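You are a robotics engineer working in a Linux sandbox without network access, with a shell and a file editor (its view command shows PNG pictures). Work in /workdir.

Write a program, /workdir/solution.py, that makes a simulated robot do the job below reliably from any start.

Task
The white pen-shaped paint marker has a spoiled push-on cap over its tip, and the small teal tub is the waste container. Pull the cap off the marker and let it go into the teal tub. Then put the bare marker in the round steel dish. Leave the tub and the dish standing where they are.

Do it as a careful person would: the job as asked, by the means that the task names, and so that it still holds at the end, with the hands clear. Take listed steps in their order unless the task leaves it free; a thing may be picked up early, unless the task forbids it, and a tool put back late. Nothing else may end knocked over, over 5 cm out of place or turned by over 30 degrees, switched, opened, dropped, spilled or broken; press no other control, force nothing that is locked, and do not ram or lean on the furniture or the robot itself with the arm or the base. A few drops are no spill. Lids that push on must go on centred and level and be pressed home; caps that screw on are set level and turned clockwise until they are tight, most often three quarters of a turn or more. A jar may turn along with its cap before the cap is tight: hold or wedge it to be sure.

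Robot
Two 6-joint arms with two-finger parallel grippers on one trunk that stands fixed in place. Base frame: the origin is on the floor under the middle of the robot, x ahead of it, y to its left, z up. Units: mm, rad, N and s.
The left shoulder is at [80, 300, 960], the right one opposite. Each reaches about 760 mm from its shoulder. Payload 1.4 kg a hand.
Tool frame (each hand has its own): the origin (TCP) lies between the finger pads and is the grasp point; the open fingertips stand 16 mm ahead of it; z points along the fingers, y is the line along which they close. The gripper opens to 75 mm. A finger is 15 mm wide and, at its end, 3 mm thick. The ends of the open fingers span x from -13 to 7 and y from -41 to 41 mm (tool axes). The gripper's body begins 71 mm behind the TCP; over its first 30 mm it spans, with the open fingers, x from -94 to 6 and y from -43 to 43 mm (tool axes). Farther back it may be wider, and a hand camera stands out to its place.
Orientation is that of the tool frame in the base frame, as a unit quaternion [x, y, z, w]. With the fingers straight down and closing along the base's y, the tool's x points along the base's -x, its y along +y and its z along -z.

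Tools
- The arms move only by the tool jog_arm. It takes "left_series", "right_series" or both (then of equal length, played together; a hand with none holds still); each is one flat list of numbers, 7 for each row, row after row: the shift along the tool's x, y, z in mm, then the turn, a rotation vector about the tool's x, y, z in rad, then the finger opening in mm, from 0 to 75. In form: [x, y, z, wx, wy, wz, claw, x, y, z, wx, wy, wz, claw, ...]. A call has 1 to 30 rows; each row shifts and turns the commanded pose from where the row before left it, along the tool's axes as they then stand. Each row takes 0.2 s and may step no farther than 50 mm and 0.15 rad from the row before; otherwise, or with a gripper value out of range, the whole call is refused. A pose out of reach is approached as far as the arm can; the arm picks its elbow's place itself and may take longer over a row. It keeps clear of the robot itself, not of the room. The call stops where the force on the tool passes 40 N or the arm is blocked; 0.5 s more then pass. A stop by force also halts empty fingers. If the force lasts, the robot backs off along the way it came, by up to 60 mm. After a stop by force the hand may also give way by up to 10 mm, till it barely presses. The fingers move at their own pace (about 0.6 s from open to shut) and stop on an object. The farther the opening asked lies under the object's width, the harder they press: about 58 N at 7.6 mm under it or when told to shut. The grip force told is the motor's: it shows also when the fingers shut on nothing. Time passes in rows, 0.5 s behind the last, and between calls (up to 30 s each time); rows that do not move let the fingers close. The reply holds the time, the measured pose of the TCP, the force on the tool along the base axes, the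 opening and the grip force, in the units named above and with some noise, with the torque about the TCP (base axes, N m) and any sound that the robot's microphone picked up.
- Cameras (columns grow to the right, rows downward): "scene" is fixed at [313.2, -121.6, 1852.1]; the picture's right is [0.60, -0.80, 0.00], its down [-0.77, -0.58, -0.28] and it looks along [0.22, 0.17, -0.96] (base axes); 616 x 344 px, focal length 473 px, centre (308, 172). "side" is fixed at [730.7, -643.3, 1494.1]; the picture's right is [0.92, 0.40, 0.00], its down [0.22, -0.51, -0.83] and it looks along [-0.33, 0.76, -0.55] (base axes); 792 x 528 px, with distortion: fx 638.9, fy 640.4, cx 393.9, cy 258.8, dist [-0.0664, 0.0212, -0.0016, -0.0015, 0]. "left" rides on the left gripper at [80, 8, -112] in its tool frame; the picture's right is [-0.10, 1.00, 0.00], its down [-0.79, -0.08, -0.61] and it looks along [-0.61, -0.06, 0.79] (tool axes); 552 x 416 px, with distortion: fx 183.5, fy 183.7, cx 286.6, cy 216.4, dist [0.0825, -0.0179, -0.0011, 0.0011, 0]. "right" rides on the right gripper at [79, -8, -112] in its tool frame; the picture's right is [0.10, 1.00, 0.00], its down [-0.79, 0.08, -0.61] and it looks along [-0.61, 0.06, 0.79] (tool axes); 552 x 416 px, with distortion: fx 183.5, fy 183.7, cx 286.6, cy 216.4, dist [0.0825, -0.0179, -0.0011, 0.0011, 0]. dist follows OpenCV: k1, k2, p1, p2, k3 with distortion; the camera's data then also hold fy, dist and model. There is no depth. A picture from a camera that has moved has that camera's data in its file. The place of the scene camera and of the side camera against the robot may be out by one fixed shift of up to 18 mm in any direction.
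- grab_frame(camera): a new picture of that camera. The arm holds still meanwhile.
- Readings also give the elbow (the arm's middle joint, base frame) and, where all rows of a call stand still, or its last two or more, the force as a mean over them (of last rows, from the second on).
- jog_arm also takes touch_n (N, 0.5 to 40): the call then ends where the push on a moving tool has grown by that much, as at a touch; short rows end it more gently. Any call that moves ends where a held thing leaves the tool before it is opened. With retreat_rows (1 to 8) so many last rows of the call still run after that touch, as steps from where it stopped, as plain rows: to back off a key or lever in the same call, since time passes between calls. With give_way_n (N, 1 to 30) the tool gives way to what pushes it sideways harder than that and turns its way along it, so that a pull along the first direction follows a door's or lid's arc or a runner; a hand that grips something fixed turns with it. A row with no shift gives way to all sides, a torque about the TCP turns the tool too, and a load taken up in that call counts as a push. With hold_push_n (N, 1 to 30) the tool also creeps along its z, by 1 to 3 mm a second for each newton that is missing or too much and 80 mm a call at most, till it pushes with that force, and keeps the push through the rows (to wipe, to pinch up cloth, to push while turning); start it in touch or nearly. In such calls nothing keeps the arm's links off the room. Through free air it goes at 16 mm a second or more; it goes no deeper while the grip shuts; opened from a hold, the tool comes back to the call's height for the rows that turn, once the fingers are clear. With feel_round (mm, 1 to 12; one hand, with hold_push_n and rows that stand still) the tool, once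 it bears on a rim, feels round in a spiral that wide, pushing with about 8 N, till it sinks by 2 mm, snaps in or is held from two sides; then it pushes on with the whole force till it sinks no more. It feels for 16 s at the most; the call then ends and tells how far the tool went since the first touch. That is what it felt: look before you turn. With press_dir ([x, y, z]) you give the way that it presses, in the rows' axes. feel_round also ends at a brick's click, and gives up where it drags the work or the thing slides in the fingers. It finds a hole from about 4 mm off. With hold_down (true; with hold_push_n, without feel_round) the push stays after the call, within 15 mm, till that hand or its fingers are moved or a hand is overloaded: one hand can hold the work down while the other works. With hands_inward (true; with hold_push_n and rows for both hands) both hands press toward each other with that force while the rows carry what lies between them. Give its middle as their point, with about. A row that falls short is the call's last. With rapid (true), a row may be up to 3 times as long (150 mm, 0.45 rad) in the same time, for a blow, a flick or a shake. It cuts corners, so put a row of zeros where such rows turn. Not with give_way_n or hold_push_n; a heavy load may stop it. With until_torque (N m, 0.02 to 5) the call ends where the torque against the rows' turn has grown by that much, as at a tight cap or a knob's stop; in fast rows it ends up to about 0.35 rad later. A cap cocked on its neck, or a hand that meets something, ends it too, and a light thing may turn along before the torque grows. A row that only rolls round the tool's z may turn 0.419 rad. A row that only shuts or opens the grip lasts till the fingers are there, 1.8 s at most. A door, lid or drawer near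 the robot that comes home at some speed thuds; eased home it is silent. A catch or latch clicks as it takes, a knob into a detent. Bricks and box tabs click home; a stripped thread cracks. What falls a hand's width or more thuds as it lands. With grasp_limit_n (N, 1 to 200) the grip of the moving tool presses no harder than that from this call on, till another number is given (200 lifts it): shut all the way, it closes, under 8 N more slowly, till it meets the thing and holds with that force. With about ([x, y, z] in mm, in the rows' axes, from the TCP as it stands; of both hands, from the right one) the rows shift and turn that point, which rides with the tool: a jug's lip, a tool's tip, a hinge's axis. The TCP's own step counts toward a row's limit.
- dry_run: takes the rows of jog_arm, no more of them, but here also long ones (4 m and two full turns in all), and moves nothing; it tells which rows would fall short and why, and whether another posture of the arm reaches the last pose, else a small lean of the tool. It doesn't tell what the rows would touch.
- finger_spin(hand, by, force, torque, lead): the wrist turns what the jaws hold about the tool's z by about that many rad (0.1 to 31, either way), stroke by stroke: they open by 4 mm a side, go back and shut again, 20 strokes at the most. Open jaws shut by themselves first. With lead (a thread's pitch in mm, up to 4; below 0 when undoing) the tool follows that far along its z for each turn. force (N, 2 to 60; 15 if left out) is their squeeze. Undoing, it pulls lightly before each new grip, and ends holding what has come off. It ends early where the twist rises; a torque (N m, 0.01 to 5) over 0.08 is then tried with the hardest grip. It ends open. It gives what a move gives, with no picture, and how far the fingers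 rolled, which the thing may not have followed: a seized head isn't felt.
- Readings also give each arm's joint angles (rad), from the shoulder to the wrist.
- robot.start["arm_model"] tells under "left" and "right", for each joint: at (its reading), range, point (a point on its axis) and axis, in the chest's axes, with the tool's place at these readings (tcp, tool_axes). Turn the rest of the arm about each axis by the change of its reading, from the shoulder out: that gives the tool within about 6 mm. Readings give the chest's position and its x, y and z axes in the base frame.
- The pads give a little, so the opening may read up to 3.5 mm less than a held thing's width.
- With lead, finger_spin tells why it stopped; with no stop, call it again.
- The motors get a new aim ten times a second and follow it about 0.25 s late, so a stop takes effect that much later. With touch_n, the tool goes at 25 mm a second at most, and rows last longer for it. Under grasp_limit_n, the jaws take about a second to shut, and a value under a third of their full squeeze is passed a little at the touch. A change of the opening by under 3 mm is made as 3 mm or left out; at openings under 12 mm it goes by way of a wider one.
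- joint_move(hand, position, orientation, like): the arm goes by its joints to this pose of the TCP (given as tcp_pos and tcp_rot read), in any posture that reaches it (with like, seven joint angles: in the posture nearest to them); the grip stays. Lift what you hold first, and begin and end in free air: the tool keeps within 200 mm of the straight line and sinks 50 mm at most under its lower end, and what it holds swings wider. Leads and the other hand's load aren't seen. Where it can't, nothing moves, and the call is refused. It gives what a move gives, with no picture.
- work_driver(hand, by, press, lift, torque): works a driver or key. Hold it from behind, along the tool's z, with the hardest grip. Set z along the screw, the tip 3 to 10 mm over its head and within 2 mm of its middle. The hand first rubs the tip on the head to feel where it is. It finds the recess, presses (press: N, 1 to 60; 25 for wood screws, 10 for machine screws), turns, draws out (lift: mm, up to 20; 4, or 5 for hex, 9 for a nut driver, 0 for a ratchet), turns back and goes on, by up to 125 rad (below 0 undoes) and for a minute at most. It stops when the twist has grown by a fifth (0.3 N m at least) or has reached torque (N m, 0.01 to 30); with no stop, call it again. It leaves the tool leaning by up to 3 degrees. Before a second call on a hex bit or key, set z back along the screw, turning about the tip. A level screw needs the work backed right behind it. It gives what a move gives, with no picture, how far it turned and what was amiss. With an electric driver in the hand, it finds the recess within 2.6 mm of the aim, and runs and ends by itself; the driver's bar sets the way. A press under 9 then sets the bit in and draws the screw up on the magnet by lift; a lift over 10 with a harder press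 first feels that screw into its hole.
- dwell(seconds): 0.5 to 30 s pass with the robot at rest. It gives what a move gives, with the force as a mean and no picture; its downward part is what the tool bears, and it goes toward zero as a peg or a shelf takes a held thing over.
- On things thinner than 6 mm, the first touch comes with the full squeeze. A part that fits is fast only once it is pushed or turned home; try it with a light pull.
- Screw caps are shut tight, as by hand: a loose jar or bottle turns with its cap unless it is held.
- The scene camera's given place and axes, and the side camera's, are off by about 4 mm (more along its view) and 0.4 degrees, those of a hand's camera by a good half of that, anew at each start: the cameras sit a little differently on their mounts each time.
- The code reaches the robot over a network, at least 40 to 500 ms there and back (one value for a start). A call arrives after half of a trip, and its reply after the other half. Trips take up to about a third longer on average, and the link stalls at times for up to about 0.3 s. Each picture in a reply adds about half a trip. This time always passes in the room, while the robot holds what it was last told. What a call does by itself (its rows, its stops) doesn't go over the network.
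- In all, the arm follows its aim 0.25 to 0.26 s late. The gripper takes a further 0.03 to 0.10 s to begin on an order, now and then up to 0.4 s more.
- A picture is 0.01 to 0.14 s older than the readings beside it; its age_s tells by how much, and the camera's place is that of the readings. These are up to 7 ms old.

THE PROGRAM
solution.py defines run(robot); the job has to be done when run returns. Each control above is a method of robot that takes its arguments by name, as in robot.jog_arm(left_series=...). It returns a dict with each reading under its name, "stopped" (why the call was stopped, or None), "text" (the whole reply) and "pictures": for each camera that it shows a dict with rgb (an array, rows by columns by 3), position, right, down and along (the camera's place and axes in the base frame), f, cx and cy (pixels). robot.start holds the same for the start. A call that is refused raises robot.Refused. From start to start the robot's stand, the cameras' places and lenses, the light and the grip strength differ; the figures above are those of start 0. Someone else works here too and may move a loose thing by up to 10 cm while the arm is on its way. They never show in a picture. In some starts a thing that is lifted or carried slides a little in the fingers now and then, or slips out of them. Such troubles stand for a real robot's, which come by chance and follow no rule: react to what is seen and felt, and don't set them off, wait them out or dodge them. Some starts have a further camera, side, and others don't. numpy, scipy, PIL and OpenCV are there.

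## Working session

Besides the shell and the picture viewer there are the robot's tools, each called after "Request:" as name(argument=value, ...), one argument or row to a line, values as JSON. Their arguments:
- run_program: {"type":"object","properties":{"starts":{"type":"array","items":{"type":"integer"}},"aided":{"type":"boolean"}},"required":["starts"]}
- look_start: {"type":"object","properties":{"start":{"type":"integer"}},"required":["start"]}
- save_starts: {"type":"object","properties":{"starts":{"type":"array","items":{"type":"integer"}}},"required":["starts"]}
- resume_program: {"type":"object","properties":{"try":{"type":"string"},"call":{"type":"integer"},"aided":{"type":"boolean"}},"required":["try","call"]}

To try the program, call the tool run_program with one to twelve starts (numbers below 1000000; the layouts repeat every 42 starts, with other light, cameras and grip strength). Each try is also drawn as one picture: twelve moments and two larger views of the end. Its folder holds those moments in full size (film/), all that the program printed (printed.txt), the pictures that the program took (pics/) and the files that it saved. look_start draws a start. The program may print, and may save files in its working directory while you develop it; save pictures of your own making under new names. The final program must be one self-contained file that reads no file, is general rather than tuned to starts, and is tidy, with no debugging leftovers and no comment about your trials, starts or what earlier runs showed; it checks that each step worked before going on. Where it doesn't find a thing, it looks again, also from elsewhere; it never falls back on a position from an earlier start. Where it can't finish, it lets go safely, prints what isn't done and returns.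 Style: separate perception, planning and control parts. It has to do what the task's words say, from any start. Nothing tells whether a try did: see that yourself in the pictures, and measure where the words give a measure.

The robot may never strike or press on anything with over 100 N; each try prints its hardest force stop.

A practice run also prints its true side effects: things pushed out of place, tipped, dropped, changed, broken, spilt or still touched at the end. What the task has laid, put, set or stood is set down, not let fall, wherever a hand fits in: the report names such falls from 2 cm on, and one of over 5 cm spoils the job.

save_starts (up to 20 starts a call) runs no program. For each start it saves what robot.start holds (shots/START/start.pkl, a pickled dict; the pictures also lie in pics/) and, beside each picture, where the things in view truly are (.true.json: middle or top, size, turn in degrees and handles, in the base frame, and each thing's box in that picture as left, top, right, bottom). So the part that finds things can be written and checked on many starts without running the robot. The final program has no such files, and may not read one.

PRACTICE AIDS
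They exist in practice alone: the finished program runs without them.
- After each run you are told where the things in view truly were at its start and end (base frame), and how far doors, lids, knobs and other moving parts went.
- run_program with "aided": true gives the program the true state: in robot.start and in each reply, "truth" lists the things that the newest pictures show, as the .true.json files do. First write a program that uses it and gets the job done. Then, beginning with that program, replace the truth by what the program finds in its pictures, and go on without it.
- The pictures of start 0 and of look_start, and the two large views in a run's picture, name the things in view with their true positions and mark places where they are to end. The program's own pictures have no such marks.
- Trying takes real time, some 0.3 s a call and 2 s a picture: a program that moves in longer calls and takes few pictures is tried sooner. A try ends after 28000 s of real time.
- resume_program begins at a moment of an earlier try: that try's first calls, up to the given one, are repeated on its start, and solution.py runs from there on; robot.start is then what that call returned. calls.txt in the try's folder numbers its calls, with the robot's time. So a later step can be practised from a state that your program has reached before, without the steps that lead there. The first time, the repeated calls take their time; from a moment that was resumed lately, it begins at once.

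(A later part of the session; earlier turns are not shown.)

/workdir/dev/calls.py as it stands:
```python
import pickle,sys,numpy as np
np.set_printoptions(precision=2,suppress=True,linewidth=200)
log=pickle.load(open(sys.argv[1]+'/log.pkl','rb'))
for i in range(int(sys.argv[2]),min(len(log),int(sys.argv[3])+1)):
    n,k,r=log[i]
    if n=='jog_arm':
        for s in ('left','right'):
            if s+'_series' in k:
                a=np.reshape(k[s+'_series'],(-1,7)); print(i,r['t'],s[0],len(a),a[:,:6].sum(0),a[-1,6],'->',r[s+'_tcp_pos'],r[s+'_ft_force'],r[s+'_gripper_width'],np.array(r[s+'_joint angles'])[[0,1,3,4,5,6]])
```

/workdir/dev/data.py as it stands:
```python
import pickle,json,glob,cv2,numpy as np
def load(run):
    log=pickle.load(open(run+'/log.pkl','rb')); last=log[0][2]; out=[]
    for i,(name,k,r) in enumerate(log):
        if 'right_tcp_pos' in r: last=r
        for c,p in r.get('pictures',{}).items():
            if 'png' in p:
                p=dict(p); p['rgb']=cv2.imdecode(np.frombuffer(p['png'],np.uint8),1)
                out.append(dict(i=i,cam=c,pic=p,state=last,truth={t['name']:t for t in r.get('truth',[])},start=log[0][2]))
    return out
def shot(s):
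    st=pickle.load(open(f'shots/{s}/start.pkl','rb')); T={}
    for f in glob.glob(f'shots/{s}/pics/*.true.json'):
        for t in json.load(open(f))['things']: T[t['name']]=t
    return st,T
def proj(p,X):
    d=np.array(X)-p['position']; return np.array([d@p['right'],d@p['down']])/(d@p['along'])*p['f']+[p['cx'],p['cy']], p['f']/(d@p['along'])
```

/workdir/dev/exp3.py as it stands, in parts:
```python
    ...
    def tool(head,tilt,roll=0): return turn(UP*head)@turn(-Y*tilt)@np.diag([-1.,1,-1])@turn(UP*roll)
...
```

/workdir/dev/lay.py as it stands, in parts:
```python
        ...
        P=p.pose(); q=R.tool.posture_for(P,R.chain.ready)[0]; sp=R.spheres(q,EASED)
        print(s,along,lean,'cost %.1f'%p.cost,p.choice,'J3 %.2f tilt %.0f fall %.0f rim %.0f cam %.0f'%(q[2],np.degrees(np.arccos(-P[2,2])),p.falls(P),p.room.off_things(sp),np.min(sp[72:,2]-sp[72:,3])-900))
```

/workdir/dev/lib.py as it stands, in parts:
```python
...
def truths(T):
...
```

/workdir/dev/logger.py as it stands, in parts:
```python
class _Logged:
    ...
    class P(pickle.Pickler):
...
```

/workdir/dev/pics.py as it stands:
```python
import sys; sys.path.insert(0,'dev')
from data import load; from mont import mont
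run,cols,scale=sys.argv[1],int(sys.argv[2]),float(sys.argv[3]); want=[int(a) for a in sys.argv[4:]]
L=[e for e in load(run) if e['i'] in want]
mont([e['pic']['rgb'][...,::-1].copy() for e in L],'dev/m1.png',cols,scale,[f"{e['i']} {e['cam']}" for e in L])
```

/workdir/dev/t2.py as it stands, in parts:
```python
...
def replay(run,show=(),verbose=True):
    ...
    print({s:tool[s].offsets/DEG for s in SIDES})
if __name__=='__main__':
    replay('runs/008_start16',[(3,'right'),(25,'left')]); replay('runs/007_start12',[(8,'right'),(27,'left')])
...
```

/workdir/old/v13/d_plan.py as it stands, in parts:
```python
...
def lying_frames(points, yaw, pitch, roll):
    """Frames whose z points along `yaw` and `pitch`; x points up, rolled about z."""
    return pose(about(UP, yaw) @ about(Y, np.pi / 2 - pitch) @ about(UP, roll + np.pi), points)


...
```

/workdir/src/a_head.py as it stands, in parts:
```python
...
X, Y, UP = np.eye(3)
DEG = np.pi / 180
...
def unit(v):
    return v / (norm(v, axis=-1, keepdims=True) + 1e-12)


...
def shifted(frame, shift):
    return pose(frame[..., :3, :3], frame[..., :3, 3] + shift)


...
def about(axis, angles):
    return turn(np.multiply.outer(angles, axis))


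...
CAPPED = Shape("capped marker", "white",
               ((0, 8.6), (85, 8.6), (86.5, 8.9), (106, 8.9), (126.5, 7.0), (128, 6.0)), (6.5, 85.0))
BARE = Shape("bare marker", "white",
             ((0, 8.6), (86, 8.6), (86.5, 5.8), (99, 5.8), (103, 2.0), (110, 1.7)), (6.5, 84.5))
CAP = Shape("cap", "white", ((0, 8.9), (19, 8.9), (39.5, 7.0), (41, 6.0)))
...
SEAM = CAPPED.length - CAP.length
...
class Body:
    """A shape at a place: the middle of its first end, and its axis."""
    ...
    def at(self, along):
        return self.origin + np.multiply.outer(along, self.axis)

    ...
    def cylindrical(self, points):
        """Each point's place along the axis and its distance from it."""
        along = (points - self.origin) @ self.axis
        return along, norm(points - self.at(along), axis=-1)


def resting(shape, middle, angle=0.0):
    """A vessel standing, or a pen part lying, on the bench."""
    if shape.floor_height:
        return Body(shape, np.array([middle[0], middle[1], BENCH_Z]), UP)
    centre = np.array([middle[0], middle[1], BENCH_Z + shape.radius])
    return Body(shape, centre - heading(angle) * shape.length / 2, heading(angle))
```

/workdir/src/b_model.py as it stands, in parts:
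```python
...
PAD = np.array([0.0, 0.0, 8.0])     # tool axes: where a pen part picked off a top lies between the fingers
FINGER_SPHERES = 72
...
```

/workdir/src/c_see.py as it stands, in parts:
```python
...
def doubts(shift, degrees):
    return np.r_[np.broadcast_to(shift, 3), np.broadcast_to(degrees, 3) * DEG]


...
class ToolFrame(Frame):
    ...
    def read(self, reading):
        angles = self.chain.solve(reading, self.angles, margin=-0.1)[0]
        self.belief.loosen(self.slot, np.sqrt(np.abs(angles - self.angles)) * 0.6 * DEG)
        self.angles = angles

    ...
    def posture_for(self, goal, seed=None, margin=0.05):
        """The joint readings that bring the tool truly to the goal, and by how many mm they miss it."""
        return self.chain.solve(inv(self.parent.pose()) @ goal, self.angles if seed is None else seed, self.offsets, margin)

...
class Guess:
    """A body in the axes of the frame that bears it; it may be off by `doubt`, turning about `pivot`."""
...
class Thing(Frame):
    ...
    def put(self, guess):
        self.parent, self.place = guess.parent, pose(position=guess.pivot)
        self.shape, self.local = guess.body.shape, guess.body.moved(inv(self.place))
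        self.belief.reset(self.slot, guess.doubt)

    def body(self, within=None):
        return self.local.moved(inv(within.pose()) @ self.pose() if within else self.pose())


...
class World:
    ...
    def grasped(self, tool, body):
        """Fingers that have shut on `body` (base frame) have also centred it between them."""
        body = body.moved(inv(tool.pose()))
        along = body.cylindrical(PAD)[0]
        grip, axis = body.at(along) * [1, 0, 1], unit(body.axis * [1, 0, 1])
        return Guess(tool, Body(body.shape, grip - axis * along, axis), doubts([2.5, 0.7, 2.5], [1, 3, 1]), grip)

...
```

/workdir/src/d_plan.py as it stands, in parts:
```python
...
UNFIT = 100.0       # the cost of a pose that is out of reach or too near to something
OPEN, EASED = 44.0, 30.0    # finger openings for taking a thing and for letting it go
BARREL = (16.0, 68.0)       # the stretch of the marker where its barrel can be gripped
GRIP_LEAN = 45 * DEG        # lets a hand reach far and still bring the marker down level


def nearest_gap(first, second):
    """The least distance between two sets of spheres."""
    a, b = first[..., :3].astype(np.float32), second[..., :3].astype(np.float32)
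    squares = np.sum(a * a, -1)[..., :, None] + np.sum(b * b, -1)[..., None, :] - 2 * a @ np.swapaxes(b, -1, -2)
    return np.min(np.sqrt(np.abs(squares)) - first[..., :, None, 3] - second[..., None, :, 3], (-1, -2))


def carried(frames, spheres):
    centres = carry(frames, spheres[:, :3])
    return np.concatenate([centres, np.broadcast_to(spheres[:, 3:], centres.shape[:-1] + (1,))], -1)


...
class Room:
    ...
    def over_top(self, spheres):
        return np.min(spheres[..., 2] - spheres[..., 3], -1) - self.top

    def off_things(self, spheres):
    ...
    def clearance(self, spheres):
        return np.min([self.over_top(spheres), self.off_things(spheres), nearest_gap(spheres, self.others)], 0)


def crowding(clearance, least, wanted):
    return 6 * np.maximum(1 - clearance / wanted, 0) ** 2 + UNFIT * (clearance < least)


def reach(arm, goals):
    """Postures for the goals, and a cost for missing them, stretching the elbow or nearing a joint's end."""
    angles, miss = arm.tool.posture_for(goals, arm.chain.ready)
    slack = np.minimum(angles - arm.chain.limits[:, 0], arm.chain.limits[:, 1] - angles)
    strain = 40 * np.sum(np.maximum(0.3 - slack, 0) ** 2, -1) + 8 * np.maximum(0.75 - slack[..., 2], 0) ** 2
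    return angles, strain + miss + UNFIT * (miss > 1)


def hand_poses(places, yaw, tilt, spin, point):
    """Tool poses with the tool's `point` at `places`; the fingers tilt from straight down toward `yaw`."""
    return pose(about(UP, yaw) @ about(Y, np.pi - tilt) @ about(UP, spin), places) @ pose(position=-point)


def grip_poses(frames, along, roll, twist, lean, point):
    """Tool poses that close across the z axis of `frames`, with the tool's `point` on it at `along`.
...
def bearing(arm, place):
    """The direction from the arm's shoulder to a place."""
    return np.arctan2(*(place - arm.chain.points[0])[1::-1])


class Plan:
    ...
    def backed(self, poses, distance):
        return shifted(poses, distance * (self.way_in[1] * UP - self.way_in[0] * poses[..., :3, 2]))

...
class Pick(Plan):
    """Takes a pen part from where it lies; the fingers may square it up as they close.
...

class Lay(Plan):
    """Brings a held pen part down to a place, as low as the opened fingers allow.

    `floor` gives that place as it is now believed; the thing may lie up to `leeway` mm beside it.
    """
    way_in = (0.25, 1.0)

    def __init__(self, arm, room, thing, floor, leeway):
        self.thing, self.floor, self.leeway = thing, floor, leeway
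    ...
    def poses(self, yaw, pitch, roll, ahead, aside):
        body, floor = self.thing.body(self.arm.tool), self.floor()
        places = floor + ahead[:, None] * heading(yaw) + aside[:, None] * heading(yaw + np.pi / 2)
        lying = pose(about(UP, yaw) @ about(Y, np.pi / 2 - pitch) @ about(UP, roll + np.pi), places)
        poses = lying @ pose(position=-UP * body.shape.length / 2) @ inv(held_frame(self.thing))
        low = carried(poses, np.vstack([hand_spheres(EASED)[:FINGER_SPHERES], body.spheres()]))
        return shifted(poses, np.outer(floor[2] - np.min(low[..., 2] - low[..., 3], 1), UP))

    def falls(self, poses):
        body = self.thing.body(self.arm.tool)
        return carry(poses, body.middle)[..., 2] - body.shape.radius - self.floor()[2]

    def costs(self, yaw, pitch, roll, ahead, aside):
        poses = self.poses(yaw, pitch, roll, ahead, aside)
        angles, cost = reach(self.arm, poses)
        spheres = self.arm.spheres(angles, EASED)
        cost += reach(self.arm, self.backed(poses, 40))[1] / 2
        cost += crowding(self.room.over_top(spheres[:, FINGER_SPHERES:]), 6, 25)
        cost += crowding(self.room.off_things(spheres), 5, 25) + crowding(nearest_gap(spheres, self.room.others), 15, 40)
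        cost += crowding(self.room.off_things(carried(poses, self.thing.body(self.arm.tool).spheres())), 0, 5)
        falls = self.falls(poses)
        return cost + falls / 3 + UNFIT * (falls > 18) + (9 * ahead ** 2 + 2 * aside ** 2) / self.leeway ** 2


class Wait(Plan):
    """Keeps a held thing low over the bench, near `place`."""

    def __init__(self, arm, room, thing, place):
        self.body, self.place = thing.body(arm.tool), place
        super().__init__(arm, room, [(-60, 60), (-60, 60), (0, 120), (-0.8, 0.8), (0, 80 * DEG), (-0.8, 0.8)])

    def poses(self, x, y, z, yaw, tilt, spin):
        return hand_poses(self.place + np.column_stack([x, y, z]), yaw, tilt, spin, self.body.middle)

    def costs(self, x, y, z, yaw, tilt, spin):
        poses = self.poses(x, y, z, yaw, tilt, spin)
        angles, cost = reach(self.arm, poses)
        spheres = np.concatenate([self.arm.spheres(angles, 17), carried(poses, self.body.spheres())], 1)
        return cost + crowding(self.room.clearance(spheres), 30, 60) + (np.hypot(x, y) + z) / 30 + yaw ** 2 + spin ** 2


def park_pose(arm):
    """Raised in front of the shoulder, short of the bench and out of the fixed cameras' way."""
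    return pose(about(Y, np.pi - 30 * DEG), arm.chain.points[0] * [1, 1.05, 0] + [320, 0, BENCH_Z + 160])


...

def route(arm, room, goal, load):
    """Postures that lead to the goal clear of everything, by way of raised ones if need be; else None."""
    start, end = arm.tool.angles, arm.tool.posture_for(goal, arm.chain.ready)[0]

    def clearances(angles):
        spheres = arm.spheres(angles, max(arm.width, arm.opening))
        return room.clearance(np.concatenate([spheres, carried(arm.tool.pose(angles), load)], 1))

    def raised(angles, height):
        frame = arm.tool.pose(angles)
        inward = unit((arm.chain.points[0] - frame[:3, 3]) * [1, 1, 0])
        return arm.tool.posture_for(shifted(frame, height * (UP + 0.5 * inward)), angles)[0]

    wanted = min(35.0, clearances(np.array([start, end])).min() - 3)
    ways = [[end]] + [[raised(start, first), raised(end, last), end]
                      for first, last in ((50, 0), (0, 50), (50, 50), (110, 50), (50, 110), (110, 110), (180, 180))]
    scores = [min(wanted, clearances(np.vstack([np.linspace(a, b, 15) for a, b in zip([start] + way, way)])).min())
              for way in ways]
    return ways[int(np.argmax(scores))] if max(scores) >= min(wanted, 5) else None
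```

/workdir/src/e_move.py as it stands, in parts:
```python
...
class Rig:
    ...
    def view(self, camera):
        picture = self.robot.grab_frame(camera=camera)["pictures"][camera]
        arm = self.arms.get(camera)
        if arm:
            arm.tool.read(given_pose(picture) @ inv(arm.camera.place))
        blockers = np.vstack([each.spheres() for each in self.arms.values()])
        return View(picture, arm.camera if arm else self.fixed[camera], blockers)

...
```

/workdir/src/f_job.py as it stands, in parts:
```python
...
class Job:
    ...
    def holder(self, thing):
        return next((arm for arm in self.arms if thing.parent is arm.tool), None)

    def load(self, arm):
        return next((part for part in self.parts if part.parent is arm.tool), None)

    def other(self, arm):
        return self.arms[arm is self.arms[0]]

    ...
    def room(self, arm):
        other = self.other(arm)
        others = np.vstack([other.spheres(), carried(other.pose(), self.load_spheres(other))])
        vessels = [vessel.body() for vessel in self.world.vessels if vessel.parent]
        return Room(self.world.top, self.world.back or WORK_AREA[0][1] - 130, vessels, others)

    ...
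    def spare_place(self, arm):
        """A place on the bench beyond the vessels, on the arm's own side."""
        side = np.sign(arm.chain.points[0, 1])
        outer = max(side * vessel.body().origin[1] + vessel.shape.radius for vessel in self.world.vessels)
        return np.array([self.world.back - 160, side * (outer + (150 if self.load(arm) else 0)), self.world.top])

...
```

View /workdir/start0/pics/000_side.png

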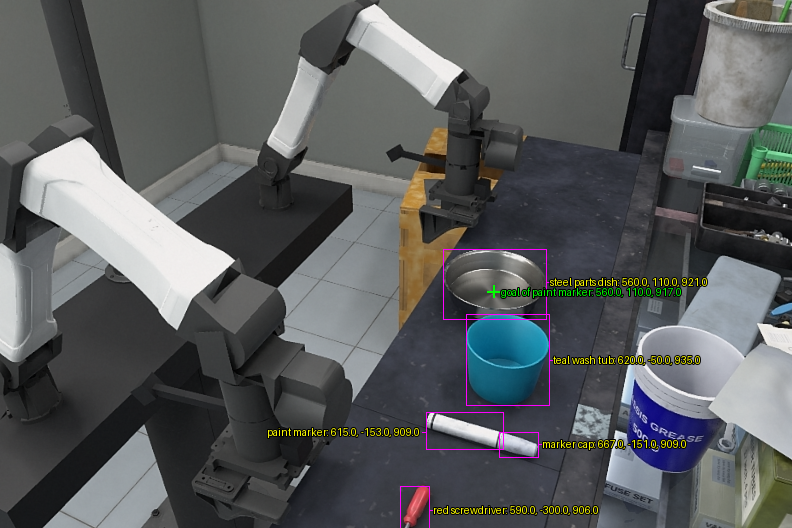

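```bash
cd /workdir && ls runs | tail -30; cat dev/replay.py dev/lib.py; sed -n 100,138p old/v13/d_plan.py; ls runs/014*0* | head -20
```

```text
007_start8
007_start9
008_start16
008_start17
008_start19
008_start21
008_start23
008_start25
008_start28
008_start31
008_start34
008_start37
008_start40
008_start55
009_start16
010_start0
010_start16
011_start16
012_start16
013_start12
013_start14
013_start25
013_start3
013_start31
013_start37
014_start0
014_start1
014_start2
014_start3
014_start4
"""Replays a logged run through the current src (as long as the calls are of the same kind)."""
import os; os.environ['OMP_NUM_THREADS']=os.environ['OPENBLAS_NUM_THREADS']='1'
exec(open('dev/lib.py').read())
class End(BaseException): pass
class Fake:
    class Refused(Exception): pass
    def __init__(s,run,upto=10**9):
        s.log=pickle.load(open(run+'/log.pkl','rb')); s.i=0; s.upto=upto
        for _,_,r in s.log:
            for p in r.get('pictures',{}).values(): p['rgb']=cv2.imdecode(np.frombuffer(p['png'],np.uint8),1)
        s.start=s.log[0][2]
    def __getattr__(s,name):
        def call(**k):
            s.i+=1
            if s.i>=min(len(s.log),s.upto+1) or s.log[s.i][0]!=name: raise End(s.i,name)
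            return s.log[s.i][2]
        return call
def job_at(run,upto):
    job=Job(Fake(run,upto))
    try: job.do()
    except End as e: print('ended',e)
    return job
import sys,glob,time; sys.path.insert(0,'dev')
exec(''.join(open(f).read() for f in sorted(glob.glob('src/*.py'))))
from data import load,shot; from mont import mont
import pickle
np.set_printoptions(precision=1,suppress=True,linewidth=200)
def truths(T):
    B={}
    if 'teal wash tub' in T: B['tub']=resting(TUB,T['teal wash tub']['centre'])
    if 'steel parts dish' in T: B['dish']=resting(DISH,T['steel parts dish']['centre'])
    if 'paint marker' in T and 'marker cap' in T:
        m=np.array(T['paint marker']['centre']); d=np.array(T['marker cap']['centre'])-m
        if abs(np.linalg.norm(d)-52)<3:
            a=unit(d)
            if abs(m[2]-909)<1.1: a=heading(np.radians(T['paint marker']['yaw']+90)); m[2]=908.7
            B['marker']=Body(CAPPED,m-55*a,a)
    return B
def draw(view,rgb,bodies,z=2,col=(0,0,255),im=None,gamma=1):
    if im is None:
        im=cv2.resize(np.ascontiguousarray((255*(rgb[...,::-1]/255)**gamma).astype(np.uint8)),None,fx=z,fy=z,interpolation=cv2.INTER_CUBIC)
        m=cv2.resize(view.depth,None,fx=z,fy=z,interpolation=0)<5e3; im[m]=im[m]*0.9+np.array([0,15,0])
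    for b in bodies:
        o=outline(b,view.eye,max(b.shape.radius/10,2)); P,r=o.points,o.is_ring
        for (u,v),k in zip((view.project(P)+0.5)*z-0.5,r): cv2.circle(im,(int(round(u)),int(round(v))),1,(0,255,255) if k else col,-1)
    return im
def crop(im,view,p,z,w,h):
    u,v=np.clip(view.project(p)*z,0,[im.shape[1],im.shape[0]]).astype(int); im2=cv2.copyMakeBorder(im,h,h,w,w,0); return im2[v+h//2:v+h//2+h,u+w//2:u+w//2+w]
def reading(st,s): return pose(Rotation.from_quat(st[s+'_tcp_rot']).as_matrix(),st[s+'_tcp_pos'])

    @property
    def possible(self):
        return self.cost < UNFIT

    def backed(self, poses, distance):
        return shifted(poses, distance * (self.way_in[1] * UP - self.way_in[0] * poses[..., :3, 2]))

    def pose(self, distance=0.0):
        """The chosen pose, or the one so far before it on the way in."""
        return self.backed(self.poses(*self.choice[:, None])[0], distance)

    def poses(self, *choice):
        raise NotImplementedError

    def costs(self, *choice):
        raise NotImplementedError


class Pick(Plan):
    """Takes a pen part off the bench, between the places `stretch` along it and best at `balance`."""

    def __init__(self, arm, room, thing, stretch, balance):
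        self.thing, self.balance = thing, balance
        super().__init__(arm, room, [stretch, (-40 * DEG, 40 * DEG), (-55 * DEG, 55 * DEG), (-1, 1)])

    def poses(self, along, roll, lean, flip):
        return grip_poses(self.thing.body().frame(), along, roll, lean, flip, PAD)

    def costs(self, along, roll, lean, flip):
        poses = self.poses(along, roll, lean, flip)
        angles, cost = reach(self.arm, poses)
        spheres = self.arm.spheres(angles, OPEN)
        cost += reach(self.arm, self.backed(poses, 50))[1] / 2
        cost += crowding(self.room.over_top(spheres[:, FINGER_SPHERES:]), 5, 25)
        cost += crowding(self.room.off_things(spheres), 3, 25) + crowding(nearest_gap(spheres, self.room.others), 15, 40)
        return cost + np.abs(along - self.balance) / 12 + np.abs(roll) / (4 * DEG) + np.abs(np.abs(lean) - 44 * DEG) / (12 * DEG)


calls.txt
film
film.png
log.pkl
out.txt
pics
printed.txt
snaps.pkl
solution.py
```

```bash
cd /workdir && for s in 0 1 2 3 4; do echo == $s; grep -n "TEXT" runs/014_start$s/out.txt | grep -i "force" | head -6 | cut -c1-170; done
```

```text
== 0
== 1
== 2
66:  TEXT 72 ['stops so far: 1, the hardest at 42 N', 'stopped in row 14 (left hand): the force on the tool passed its limit at 42 N (the readings are from after the stop
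67:  TEXT 73 ['stops so far: 2, the hardest at 51 N', 'stopped in row 3 (left hand): the force on the tool passed its limit at 51 N (the readings are from after the stop)
== 3
94:  TEXT 99 ['stops so far: 1, the hardest at 40 N', 'stopped in row 11 (left hand): the force on the tool passed its limit at 40 N (the readings are from after the stop
95:  TEXT 100 ['stops so far: 2, the hardest at 40 N', 'stopped in row 5 (left hand): the force on the tool passed its limit at 40 N (the readings are from after the stop
== 4
```

```bash
cd /workdir && sed -n 56,70p runs/014_start2/out.txt | cut -c1-150; python dev/calls.py runs/014_start2 69 74 | cut -c1-220; sed -n 88,97p runs/014_start3/out.txt | cut -c1-150;  python dev/calls.py runs/014_start3 96 101 | cut -c1-220
```

```text
  grip right 0 16.1 [ 548. -221. 1058.]
PLAN Wait right 2.1 0.04 -0.20 56 -0.02 0.77 -0.16
 66 sc: tub 1.00/1.0/0, dish 0.91/1.0/1
 67 si: tub 1.00/1.0/0, dish 0.99/1.0/0
 68 le: tub 0.79/1.0/0, dish 0.89/1.0/0
 69 ri: tub 1.00/0.7/1
PLAN Wait right 2.1 0.05 -0.48 58 -0.02 0.78 -0.01
STEP hand_over call 69 t 148.3
PLAN Meet left 22.4 588 -109 1053 1.19 1.50 -1.27 68 -3.14 0.98 0.77
 71 ri: tub 1.00/0.4/4, dish 0.57/1.0/2, mk 0.33/0.4/4!, mk* 0.87/0.7/12 [ 593.  -91. 1054.]e[-22. -21.   4.]h46@26
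  TEXT 72 ['stops so far: 1, the hardest at 42 N', 'stopped in row 14 (left hand): the force on the tool passed its limit at 42 N (the readings are fr
  TEXT 73 ['stops so far: 2, the hardest at 51 N', 'stopped in row 3 (left hand): the force on the tool passed its limit at 51 N (the readings are fro
Setback: the left arm can't get through.
STEP recover call 73 t 172.2
  TEXT 74 ['stops so far: 2, the hardest at 51 N']
70 165.4 r 24 [-212.84  143.79   76.99   -0.49   -1.17   -1.61] 0.0 -> [621.5, -115.0, 1046.8] [-4.6, -2.3, 1.0] 16.1 [ 0.1   0.56  1.68 -0.54  0.49 -1.4 ]
72 171.0 l 20 [ 14.81  74.07 450.83   1.63   0.45  -0.05] 44.0 -> [477.0, 190.6, 912.2] [-15.0, -1.2, -0.1] 43.7 [-0.01  1.    0.83  1.5   0.73 -0.37]
73 172.2 l 11 [ 54.83 178.16 228.85   0.63   0.07  -0.09] 44.0 -> [478.8, 190.0, 913.9] [9.3, 1.1, 2.1] 44.0 [-0.01  1.    0.83  1.5   0.73 -0.31]
74 173.0 l 1 [ 0. -0.  0. -0.  0.  0.] 44.0 -> [477.6, 191.1, 913.4] [-1.8, 0.2, 0.3] 44.0 [-0.01  1.    0.83  1.5   0.73 -0.35]
 95 le: tub 0.84/1.0/0, dish 0.84/1.0/0
 96 ri: tub 0.73/1.0/10
PLAN Wait right 2.0 0.18 -0.05 51 0.08 0.90 0.08
STEP hand_over call 96 t 259.2
PLAN Meet left 21.1 627 -63 1050 1.31 1.49 -1.30 59 -3.14 0.81 0.80
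 98 ri: tub 1.00/0.5/9, dish 0.31/1.0/1!, dish* 0.63/0.3/0!, mk 0.22/0.6/4!, mk* 0.78/0.5/3 [ 644.  -43. 1030.]e[-3. -2. -2.]h45@23
  TEXT 99 ['stops so far: 1, the hardest at 40 N', 'stopped in row 11 (left hand): the force on the tool passed its limit at 40 N (the readings are fr
  TEXT 100 ['stops so far: 2, the hardest at 40 N', 'stopped in row 5 (left hand): the force on the tool passed its limit at 40 N (the readings are fr
Setback: the left arm can't get through.
STEP recover call 100 t 283.8
97 276.4 r 25 [-197.35  167.23   82.57   -0.67   -1.01   -1.62] 0.0 -> [661.4, -79.7, 1031.9] [-10.0, -2.4, -0.1] 16.2 [ 0.14  0.78  1.31 -0.33  0.45 -1.34]
99 281.8 l 19 [ -6.92 115.74 420.22   1.58   0.59  -0.42] 44.0 -> [484.3, 196.4, 891.3] [7.4, 0.2, 2.3] 43.8 [ 0.    0.88  1.06  1.23  0.84 -0.24]
100 283.8 l 10 [ 38.21 160.   197.02   0.8    0.13  -0.42] 44.0 -> [497.4, 184.3, 916.4] [6.4, 1.8, 2.3] 43.7 [-0.05  1.07  0.78  1.47  0.54 -0.27]
101 284.8 l 1 [-0. -0.  0. -0.  0.  0.] 44.0 -> [497.5, 184.5, 916.3] [4.3, 2.2, 2.9] 43.8 [-0.05  1.07  0.78  1.47  0.54 -0.27]
```

```bash
cd /workdir && grep -n "def grip_poses" -A16 old/v13/d_plan.py; grep -n "def lying_frames" -A4 old/v13/d_plan.py; for s in 12 14 25 3 31 37; do echo == $s; grep -E "PLAN|Setback|Done|Not done" runs/013_start$s/out.txt | cut -c1-150 | head -12; done
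```

```text
59:def grip_poses(frames, along, roll, lean, flip, point):
60-    """Tool poses that close across the z axis of `frames`, with the tool's `point` on it at `along`.
61-
62-    The hand comes from the frames' x, rolled about the axis; `lean` turns the fingers toward the
63-    axis' far end; the camera is on the side of its near end unless `flip` is positive.
64-    """
65-    upright = np.array([[0, 0, -1], [0, -1, 0], [-1, 0, 0]], float)
66-    rotation = about(UP, roll) @ upright @ about(Y, -lean) @ about(UP, np.pi * (flip > 0))
67-    return frames @ pose(rotation, np.outer(along, UP)) @ pose(position=-point)
68-
69-
70-def held_frame(thing):
71-    """A held thing's frame in the tool's axes, with x toward the bulk of the hand."""
72-    body = thing.body(thing.parent)
73-    across = np.cross(body.axis, Y)
74-    return body.frame(across * np.sign(across @ [-0.5, 0, -1]))
75-
77:def lying_frames(points, yaw, pitch, roll):
78-    """Frames whose z points along `yaw` and `pitch`; x points up, rolled about z."""
79-    return pose(about(UP, yaw) @ about(Y, np.pi / 2 - pitch) @ about(UP, roll + np.pi), points)
80-
81-
== 12
PLAN Pick right 1.4 52 0.03 0.76 -0.77
PLAN Pick right 3.1 96 0.11 0.77 -1.00
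PLAN Meet left 9.8 590 -185 1034 1.42 0.22 -0.43 -0.89 -0.31 -0.32
PLAN Wait right 0.5 -0.46 -0.52 9 -0.02 0.75 0.05
PLAN Drop left 8.5 -1.67 2.39 120 -0.42 1.52 -0.08
Setback: the left camera does not show the teal tub where it should be
== 14
PLAN Pick right 1.2 52 0.01 0.77 -0.95
PLAN Pick right 3.6 96 0.12 0.80 -0.97
PLAN Meet left 8.9 571 -100 1004 1.48 0.19 -0.24 -0.58 -0.69 -0.94
PLAN Wait right 0.6 -0.29 0.07 13 -0.03 0.82 0.10
PLAN Drop left 7.5 -3.04 1.18 108 -0.40 1.32 -0.11
PLAN Lay right 1.9 0.34 0.08 0.18 0.61 2.05
Setback: the right camera does not show the steel dish where it should be
== 25
PLAN Pick right 2.0 32 0.00 0.77 -0.35
PLAN Meet left 9.1 632 -125 993 1.68 0.16 -0.91 -0.09 -0.56 -0.27
PLAN Wait right 0.6 0.04 -0.02 13 0.05 0.82 -0.05
PLAN Drop left 12.7 -11 5 150 -0.48 1.66 -0.08
Setback: the left camera does not show the teal tub where it should be
== 3
PLAN Pick right 2.1 40 -0.01 0.78 -0.67
Setback: a move was stopped: stopped in row 1 (right hand): the force on the tool passed its limit at 40 N (the readings are from after the stop); the
== 31
PLAN Pick right 1.1 52 0.01 0.76 -0.49
PLAN Pick right 3.0 96 0.09 0.78 -0.97
PLAN Meet left 8.9 580 -119 1024 1.64 0.19 -0.91 -0.14 -0.73 -0.91
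PLAN Wait right 0.5 -0.79 0.77 9 -0.03 0.72 -0.07
PLAN Drop left 7.5 -5 -0.56 104 -0.39 1.31 -0.11
PLAN Lay right 1.4 0.56 0.08 -0.02 -0.31 -1.07
Setback: the right camera does not show the steel dish where it should be
== 37
PLAN Pick right 1.1 51 0.00 0.76 -0.32
PLAN Pick right 3.2 96 0.12 0.78 -0.68
PLAN Meet left 8.9 594 -23 1015 1.21 0.32 -0.02 -1.03 -0.47 -0.62
PLAN Wait right 0.5 -0.31 -0.22 7 0.00 0.77 -0.10
PLAN Drop left 7.3 1.96 -1.44 104 -0.39 1.28 -0.07
PLAN Lay right 1.8 0.79 0.07 -0.22 -0.53 -1.12
Setback: the right camera does not show the steel dish where it should be
```

```bash
cd /workdir && for s in 12 25 14; do echo == $s; grep -A9 "PLAN Drop" runs/013_start$s/out.txt | cut -c1-170; done
```

```text
== 12
PLAN Drop left 8.5 -1.67 2.39 120 -0.42 1.52 -0.08
 35 le: tub 0.00/0.2/0!, dish 0.00/0.0/0!, bare 0.86/0.5/4, cap 0.64/0.9/3!, cap* 0.64/0.9/3 [ 659. -375.  958.]e[-13. -10.  -7.]h44@52 [ 623. -133. 1080.]e[-16.  -3. -16
Setback: the left camera does not show the teal tub where it should be
== 25
PLAN Drop left 12.7 -11 5 150 -0.48 1.66 -0.08
 40 le: tub 0.00/0.0/0!, dish 0.00/0.0/0!, bare 0.00/0.2/0!, bare* 0.67/0.5/7, cap 0.15/0.5/1!, cap* 0.48/0.8/1! [ 727. -319.  970.]e[12.  2.  9.]h40@21 [ 677.  -88. 1090
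Setback: the left camera does not show the teal tub where it should be
== 14
PLAN Drop left 7.5 -3.04 1.18 108 -0.40 1.32 -0.11
 36 le: tub 1.00/0.5/1, dish 0.00/0.0/0!, bare 0.78/0.7/3!, bare* 0.79/0.8/2, cap 0.16/0.6/4!, cap* 0.60/1.0/2 [ 662. -316.  966.]e[ 3. -3.  2.]h45@52 [ 633.  -80. 1066.]
 38 le: tub 1.00/0.6/2, dish 0.00/0.0/0!, bare 0.79/0.6/2!, bare* 0.80/0.6/2, cap 0.68/1.0/0!, cap* 0.68/1.0/0 [ 661. -315.  965.]e[ 2. -2.  1.]h45@53 [ 656.  -96. 1031.]
  TEXT 40 ['heard: thud']
  grip left 44.0 44.4 [ 669. -101. 1020.]
STEP lay_marker call 42 t 79.4
 43 sc: tub 1.00/1.0/1, dish 0.91/1.0/1 [ 661. -315.  965.]e[ 2. -2.  2.]h45@53
 44 ri: tub 1.00/0.5/2, dish 0.00/0.0/0!, bare 0.97/0.7/5 [ 657. -312.  965.]e[-2.  1.  2.]h45@57
PLAN Lay right 1.9 0.34 0.08 0.18 0.61 2.05
 46 ri: tub 0.99/1.0/2, dish 0.96/1.0/1, bare 0.95/0.7/1 [ 569.   35. 1049.]e[-4. -1.  2.]h45@58
```

```bash
cd /workdir && python dev/pics.py runs/013_start12 1 1.0 35 && cp dev/m1.png dev/a.png && python dev/pics.py runs/013_start25 1 1.0 40 && cp dev/m1.png dev/b.png && python dev/pics.py runs/013_start14 1 1.0 36 && python -c "
import cv2,numpy as np
cv2.imwrite('dev/m1.png',np.hstack([cv2.imread(f'dev/{n}.png') for n in ('a','b','m1')]))"
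```

```text
(no output)
```

View /workdir/dev/m1.png

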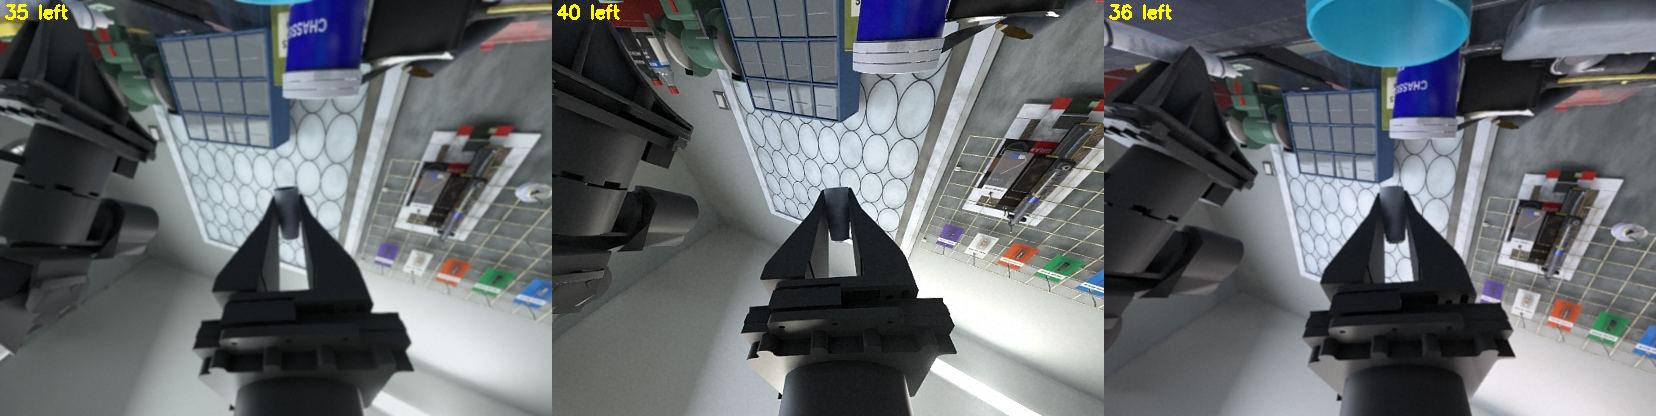

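```bash
cd /workdir && mkdir -p old/v14 && cp src/*.py old/v14/ && python - <<'EOF'
import re
p='src/d_plan.py'; s=open(p).read()

s=s.replace('''BARREL = (16.0, 68.0)       # the stretch of the marker where its barrel can be gripped
GRIP_LEAN = 45 * DEG        # lets a hand reach far and still bring the marker down level
''','''ON_BARREL, ON_CAP = (16.0, 68.0), (98.0, 105.0)     # where along the marker the fingers can grip
BALANCE = 50.0              # the marker's centre of weight, with or without its cap
GRIP_LEAN = 46 * DEG        # lets a hand reach far and still bring the marker down level
''')

s=s.replace('''def held_frame(thing):''','''def lying_frames(places, yaw, pitch, roll):
    """Frames whose z points along `yaw` and `pitch`; x points up, rolled about z."""
    return pose(about(UP, yaw) @ about(Y, np.pi / 2 - pitch) @ about(UP, roll + np.pi), places)


def held_frame(thing):''')

a=s.index('class Pick(Plan):'); b=s.index('class Lay(Plan):')
s=s[:a]+'''class Pick(Plan):
    """Takes a pen part from where it lies; the fingers may square it up as they close.

    The capped marker is taken by the part that lies nearer to the wrist, so the other sticks out ahead.
    """

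    def __init__(self, arm, room, thing):
        self.thing = thing
        stretch = {CAP: (12, 22), BARE: ON_BARREL, CAPPED: (ON_BARREL[0], ON_CAP[1])}[thing.shape]
        super().__init__(arm, room, [stretch, (-30 * DEG, 30 * DEG), (-50 * DEG, 230 * DEG), (0, 55 * DEG)])

    @staticmethod
    def skew(twist):
        return np.arcsin(np.abs(np.sin(twist)))

    def openings(self, twist):
        return np.minimum(OPEN + 0.8 * self.skew(twist) / DEG, 75)

    @property
    def opening(self):
        return float(self.openings(self.choice[2]))

    def poses(self, along, roll, twist, lean):
        return grip_poses(self.thing.body().frame(), along, roll, twist, lean, PAD)

    def costs(self, along, roll, twist, lean):
        poses = self.poses(along, roll, twist, lean)
        angles, cost = reach(self.arm, poses)
        spheres = self.arm.spheres(angles, OPEN)
        spheres[:, :FINGER_SPHERES, 3] += (self.openings(twist)[:, None] - OPEN) / 2
        cost += reach(self.arm, self.backed(poses, 50))[1] / 2
        cost += crowding(self.room.over_top(spheres[:, FINGER_SPHERES:]), 5, 25)
        cost += crowding(self.room.off_things(spheres), 3, 25) + crowding(nearest_gap(spheres, self.room.others), 15, 40)
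        if self.thing.shape is CAPPED:
            cost += UNFIT * np.where(np.cos(twist) > 0, along > ON_BARREL[1], along < ON_CAP[0])
        cost += np.abs(along - min(BALANCE, self.thing.shape.length / 2)) / 14 + np.abs(lean - GRIP_LEAN) / (8 * DEG)
        return cost + np.abs(roll) / (4 * DEG) + self.skew(twist) / (5 * DEG) + UNFIT * (self.skew(twist) > 50 * DEG)


class Meet(Plan):
    """Holds the marker across between the arms, so that `arm` can take its free end and both can draw apart."""
    way_in = (1.0, 0.0)
    POINT = np.array([-3.0, 0.0, 4.0])

    def __init__(self, arm, room, holder, thing):
        self.holder, self.thing = holder, thing
        self.by_cap = thing.body(holder.tool).cylindrical(PAD)[0] < SEAM
        self.outward, self.along, leans = (1, ON_CAP[1], (-50, -10)) if self.by_cap else (-1, BALANCE - 10, (25, 40))
        across = self.outward * np.sign(arm.chain.points[0, 1]) * np.pi / 2
        super().__init__(arm, room, [(room.back - 300, room.back - 140), (-200, 200), (room.top + 80, room.top + 220),
                                     (across - 1, across + 1), (-0.8, 0.8), (-1.9, 1.9), (-1.6, 1.6), np.radians(leans)])

    def frames(self, x, y, z, *turns):
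        return lying_frames(np.column_stack([x, y, z]), *turns) @ pose(position=-self.along * UP)

    def holder_pose(self):
        return self.frames(*self.choice[:6, None])[0] @ inv(held_frame(self.thing))

    def taking(self, frames, roll, lean):
        return grip_poses(frames, np.full(len(roll), self.along), roll, 0.0, lean, self.POINT)

    def poses(self, *choice):
        return self.taking(self.holder.pose() @ held_frame(self.thing), *choice[6:])

    def costs(self, *choice):
        frames = self.frames(*choice[:6])
        giving, taking = frames @ inv(held_frame(self.thing)), self.taking(frames, *choice[6:])
        axis = self.outward * frames[:, :3, 2]
        cost, hands = 0.0, []
        for arm, poses in ((self.holder, giving), (self.arm, taking), (self.holder, shifted(giving, -45 * axis)),
                           (self.arm, shifted(taking, 45 * axis)), (self.arm, self.backed(taking, 110))):
            angles, strain = reach(arm, poses)
            hands.append(arm.spheres(angles, OPEN if arm is self.arm else arm.width))
            cost += strain + crowding(np.minimum(self.room.over_top(hands[-1]), self.room.off_things(hands[-1])), 15, 45)
        fingers, bulk = hands[1][:, :FINGER_SPHERES], hands[1][:, FINGER_SPHERES:]
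        pen = carried(giving, self.thing.body(self.holder.tool).spheres())
        cost += crowding(nearest_gap(hands[0], fingers), 3, 15) + crowding(nearest_gap(hands[0], bulk), 10, 40)
        cost += crowding(nearest_gap(pen, bulk), 8, 20)
        cost += crowding(np.minimum(self.room.over_top(pen), self.room.off_things(pen)), 25, 60)
        middle = pen[..., :3].mean(1)
        sight = unit(middle - (self.backed(taking, 40) @ self.arm.camera.place)[:, :3, 3])
        cost += 6 * np.sum(sight * axis, 1) ** 2 + 4 * (1 + sight[:, 2])    # seen from the side, against the bench
        for vessel in self.room.vessels:
            cost += np.clip(vessel.shape.radius + 40 - vessel.cylindrical(middle)[1], 0, 60) / 20
        cost += norm(middle - self.thing.body().middle, axis=1) / 90
        return cost + (middle[:, 2] - self.room.top) / 30 + ((self.room.back - 190 - middle[:, 0]) / 40) ** 2


class Drop(Plan):
    """Holds the cap low over the middle of the tub, with the fingers so that it falls clear of them.

    On the way in the wrist is rolled by a `glance`, so that its camera has the tub in view.
    """
    way_in = (0.5, 0.7)

    def __init__(self, arm, room, tub, cap):
        self.tub, self.cap = tub, cap.body(arm.tool)
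        toward = bearing(arm, tub.body().origin)
        super().__init__(arm, room, [(-22, 22), (-22, 22), (40, 160), (toward - 0.9, toward + 0.9), (0, 95 * DEG),
                                     (-2, 2), (-1.7, 1.7)])

    def poses(self, x, y, z, yaw, tilt, spin, _):
        return hand_poses(self.tub.body().origin + np.column_stack([x, y, z]), yaw, tilt, spin, self.cap.middle)

    def glancing(self, poses, distance, glance):
        return self.backed(poses, distance) @ pose(about(UP, glance))

    def pose(self, distance=0.0):
        return self.glancing(super().pose(), distance, self.choice[-1] * (distance > 0))

    def costs(self, *choice):
        x, y, z, *_, glance = choice
        poses, cost = self.poses(*choice), 0.0
        for stage in (poses, self.glancing(poses, 15, glance / 2), self.glancing(poses, 15, glance)):
            angles, strain = reach(self.arm, stage)
            spheres = np.concatenate([self.arm.spheres(angles, EASED), carried(stage, self.cap.spheres())], 1)
            cost = np.maximum(cost, strain + crowding(self.room.clearance(spheres), 10, 30))
        camera = self.glancing(poses, 40, glance) @ self.arm.camera.place
        sight = unit(self.tub.body().middle - camera[:, :3, 3])
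        cost += 12 * np.maximum(np.arccos(np.sum(sight * camera[:, :3, 2], 1)) - 35 * DEG, 0) + np.abs(glance) / 2
        slant = np.abs(poses[:, 2, 1])
        return cost + 8 * slant ** 2 + z / 15 + np.hypot(x, y) ** 2 / 100 + UNFIT * ((np.hypot(x, y) > 22) | (slant > 0.6))


'''+s[b:]

s=s.replace('''        lying = pose(about(UP, yaw) @ about(Y, np.pi / 2 - pitch) @ about(UP, roll + np.pi), places)
        poses = lying @ pose(position=-UP * body.shape.length / 2) @ inv(held_frame(self.thing))
''','''        poses = lying_frames(places, yaw, pitch, roll) @ pose(position=-UP * body.shape.length / 2) @ inv(held_frame(self.thing))
''')
s=s.replace('''        cost += crowding(self.room.over_top(spheres[:, FINGER_SPHERES:]), 6, 25)
        cost += crowding(self.room.off_things(spheres), 5, 25) +''','''        cost += crowding(self.room.over_top(spheres[:, FINGER_SPHERES:]), 1, 10) / 2
        cost += crowding(self.room.off_things(spheres), 4, 22) +''')
s=s.replace("cost + falls / 3 + UNFIT * (falls > 18) +","cost + falls / 3 + np.maximum(falls - 14, 0) + UNFIT * (falls > 40) +")

a=s.index('def route(')
s=s[:a]+'''def route(arm, room, goal, load):
    """Postures that lead to the goal clear of everything, by way of raised ones if need be; else None."""
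    start, end = arm.tool.angles, arm.tool.posture_for(goal, arm.chain.ready)[0]

    def raised(angles, height):
        frame = arm.tool.pose(angles)
        inward = unit((arm.chain.points[0] - frame[:3, 3]) * [1, 1, 0])
        return arm.tool.posture_for(shifted(frame, height * (UP + 0.5 * inward)), angles)[0]

    def shortfall(way, wanted):
        """How much nearer than wanted the way comes to anything; near its ends less is asked."""
        angles = np.vstack([np.linspace(a, b, 15) for a, b in zip([start] + way, way)])
        poses = arm.tool.pose(angles)
        clear = room.clearance(np.concatenate([arm.spheres(angles, max(arm.width, arm.opening)), carried(poses, load)], 1))
        asked = [clear[i] - 4 + norm(poses[:, :3, 3] - poses[i, :3, 3], axis=1) / 5 for i in (0, -1)]
        return np.max(np.minimum(np.min(asked, 0), wanted) - clear, initial=max(-clear[-1], 0))

    ways = [[end]] + [[raised(start, first), raised(end, last), end]
                      for first, last in ((50, 0), (0, 50), (50, 50), (110, 50), (50, 110), (110, 110), (180, 180))]
    best = min(ways, key=lambda way: shortfall(way, 45))
    return None if shortfall(best, 5) else best
'''
s=s.replace('''        return cost + crowding(self.room.clearance(spheres), 30, 60) + (np.hypot(x, y) + z) / 30 + yaw ** 2 + spin ** 2''','''        cost += crowding(self.room.clearance(spheres), 25, 50) + 2 * np.abs((poses[:, :3, :3] @ self.body.axis)[:, 2])
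        return cost + (np.hypot(x, y) + z) / 30 + yaw ** 2 + spin ** 2''')
s=s.replace('"""Keeps a held thing low over the bench, near `place`."""','"""Keeps a held thing level and low over the bench, near `place`."""')
open(p,'w').write(s)
EOF
cat > dev/plans.py <<'EOF'
exec(open('dev/replay.py').read())
np.set_printoptions(precision=2)
class R0: pass
def setup(s,move={}):
    st,T=shot(s); r=R0(); r.start=st; job=Job(r); w=job.world; B=truths(T)
    for n in B:
        b=B[n]
        if n in move: dx,dy,a=move[n]; b=resting(b.shape,b.middle+[dx,dy,0],a*DEG)
        getattr(w,n).put(Guess(w.bench,b,doubts(1,0),b.middle))
    w.back=B['tub'].middle[0]+140
    for a in job.arms: goto(a,park_pose(a))
    return job,w,B
def goto(a,g): a.tool.angles=a.tool.posture_for(g,a.chain.ready)[0]; a.width=a.opening=20
def show(p,t,x=''): print('  ',type(p).__name__,p.arm.side,'%.1f'%p.cost,p.choice,'J3 %.2f'%p.arm.tool.posture_for(p.pose(),p.arm.chain.ready)[0][2],'%.1fs'%(time.time()-t),x); return p
def gaps(L,R):
    a,b=L.spheres(),R.spheres(); return '%.0f %.0f'%(nearest_gap(a[:72],b[:72]),min(nearest_gap(a[72:],b),nearest_gap(a,b[72:])))
def flow(s,move={}):
    job,w,B=setup(s,move); print(s,w.marker.body().middle,move)
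    t=time.time(); p=show(min((Pick(a,job.room(a),w.marker) for a in job.arms),key=lambda p:p.cost),t); H=p.arm; O=job.other(H); goto(H,p.pose()); w.marker.put(w.grasped(H.tool,w.marker.body()))
    if not p.possible: return
    t=time.time(); p=Meet(O,job.room(O),H,w.marker); goto(H,p.holder_pose()); goto(O,p.pose()); show(p,t,gaps(H,O))
    C,M=(O,H) if p.by_cap else (H,O)
    b=w.marker.body(); w.marker.put(w.grasped(M.tool,Body(BARE,b.origin,b.axis))); w.cap.put(w.grasped(C.tool,Body(CAP,b.at(SEAM),b.axis))); job.parts.append(w.cap)
    goto(C,shifted(C.pose(),(0,0,60)))
    t=time.time(); p=show(Wait(M,job.room(M),w.marker,job.spare_place(M)+50*UP),t); goto(M,p.pose())
    t=time.time(); p=show(Drop(C,job.room(C),w.tub,w.cap),t); goto(C,park_pose(C))
    t=time.time(); p=Lay(M,job.room(M),w.marker,lambda:w.dish.body().at(14),15); P=p.pose(); sp=M.spheres(M.tool.posture_for(P,M.chain.ready)[0],EASED)
    show(p,t,'tilt %.0f fall %.0f rim %.0f cam %.0f'%(np.degrees(np.arccos(-P[2,2])),p.falls(P),p.room.off_things(sp),np.min(sp[72:,2]-sp[72:,3])-900))
if __name__=='__main__':
    for s in sys.argv[1:]: flow(int(s))
EOF
python - <<'EOF'
p='/workdir/src/f_job.py'; s=open(p).read()
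s=s.replace('''        return np.array([self.world.back - 160, side * (outer + (150 if self.load(arm) else 0)), self.world.top])''','''        return np.array([self.world.back - 180, side * (outer + 75), self.world.top])''')
open(p,'w').write(s)
EOF
(python dev/plans.py 0 1 2 > dev/o1.txt &  python dev/plans.py 3 4 > dev/o2.txt; wait; cat dev/o1.txt dev/o2.txt)
```

```text
0 [ 623.99 -152.69  908.7 ] {}
   Pick right 1.6 [46.58  0.01 -0.    0.78] J3 1.38 2.3s 
   Meet left 7.6 [ 561.2  -100.07 1025.97    1.57    0.29   -0.33   -0.57   -0.57] J3 0.95 7.9s 37 36
   Wait right 0.7 [-0.82 -0.67  0.    0.33  0.84  0.42] J3 1.63 2.0s 
   Drop left 6.3 [ 0.36 -0.61 89.67 -0.37  1.1  -0.    0.07] J3 1.00 6.0s 
   Lay right 1.9 [ 0.67  0.07  0.03 -0.34 -0.  ] J3 0.89 1.7s tilt 49 fall 3 rim 21 cam 26
1 [ 673.99 -152.69  908.7 ] {}
   Pick right 2.0 [43.26  0.04 -0.    0.76] J3 1.00 2.3s 
   Meet left 8.0 [ 594.86  -88.57 1016.29    1.7     0.29   -0.56   -0.47   -0.63] J3 1.04 7.3s 40 39
   Wait right 0.6 [ 0.63 -0.27  6.21  0.5   0.79  0.29] J3 1.17 1.7s 
   Drop left 7.0 [-0.99  0.07 88.75 -0.38  1.23 -0.    0.02] J3 0.87 6.0s 
   Lay right 5.2 [ 0.65  0.23  0.03 -0.1   2.89] J3 0.85 1.9s tilt 57 fall 11 rim 17 cam 9
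2 [ 673.99 -252.69  908.7 ] {}
   Pick right 2.0 [37.06  0.02 -0.01  0.76] J3 1.21 2.3s 
   Meet left 9.0 [ 584.47 -114.2  1005.47    1.4     0.14   -0.3    -0.64   -0.51] J3 0.98 7.2s 47 40
   Wait right 0.2 [-0.35 -0.31  0.08 -0.03  0.76  0.01] J3 1.33 1.8s 
   Drop left 12.2 [ -5.02   3.9  131.46  -0.58   1.52  -0.27  -1.47] J3 0.66 6.3s 
   Lay right 1.1 [ 0.51  0.01 -0.01  0.98  0.5 ] J3 0.96 1.8s tilt 44 fall 1 rim 18 cam 35
3 [ 723.99 -202.69  908.7 ] {}
   Pick right 3.2 [22.52  0.    0.01  0.79] J3 0.88 2.5s 
   Meet left 9.0 [ 624.51  -95.94 1004.12    1.63    0.15   -0.74   -0.33   -0.52] J3 1.03 7.7s 61 42
   Wait right 0.3 [-0.13 -0.08  1.24  0.08  0.79  0.09] J3 1.09 2.1s 
   Drop left 15.4 [ -4.09  11.69 127.98  -0.75   1.6    0.59   0.86] J3 0.62 6.7s 
   Lay right 7.9 [ 1.48 -0.38 -1.    3.09 -1.07] J3 0.86 2.0s tilt 52 fall 14 rim 9 cam 58
4 [ 673.99 -202.69  908.7 ] {}
   Pick right 1.7 [39.99  0.01 -0.    0.77] J3 1.14 2.6s 
   Meet left 8.2 [ 587.48 -193.26  988.14    1.63    0.13   -1.12   -0.09   -0.55] J3 0.97 7.5s 43 32
   Wait right 2.1 [-1.74 -7.36  0.    0.72  1.01  0.8 ] J3 1.38 1.6s 
   Drop left 9.2 [-7.05  0.01 98.27 -0.59  1.3  -0.2  -0.64] J3 0.76 5.1s 
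   Lay right 2.8 [0.59 0.11 0.02 0.01 1.57] J3 0.94 1.8s tilt 51 fall 6 rim 16 cam 21
```

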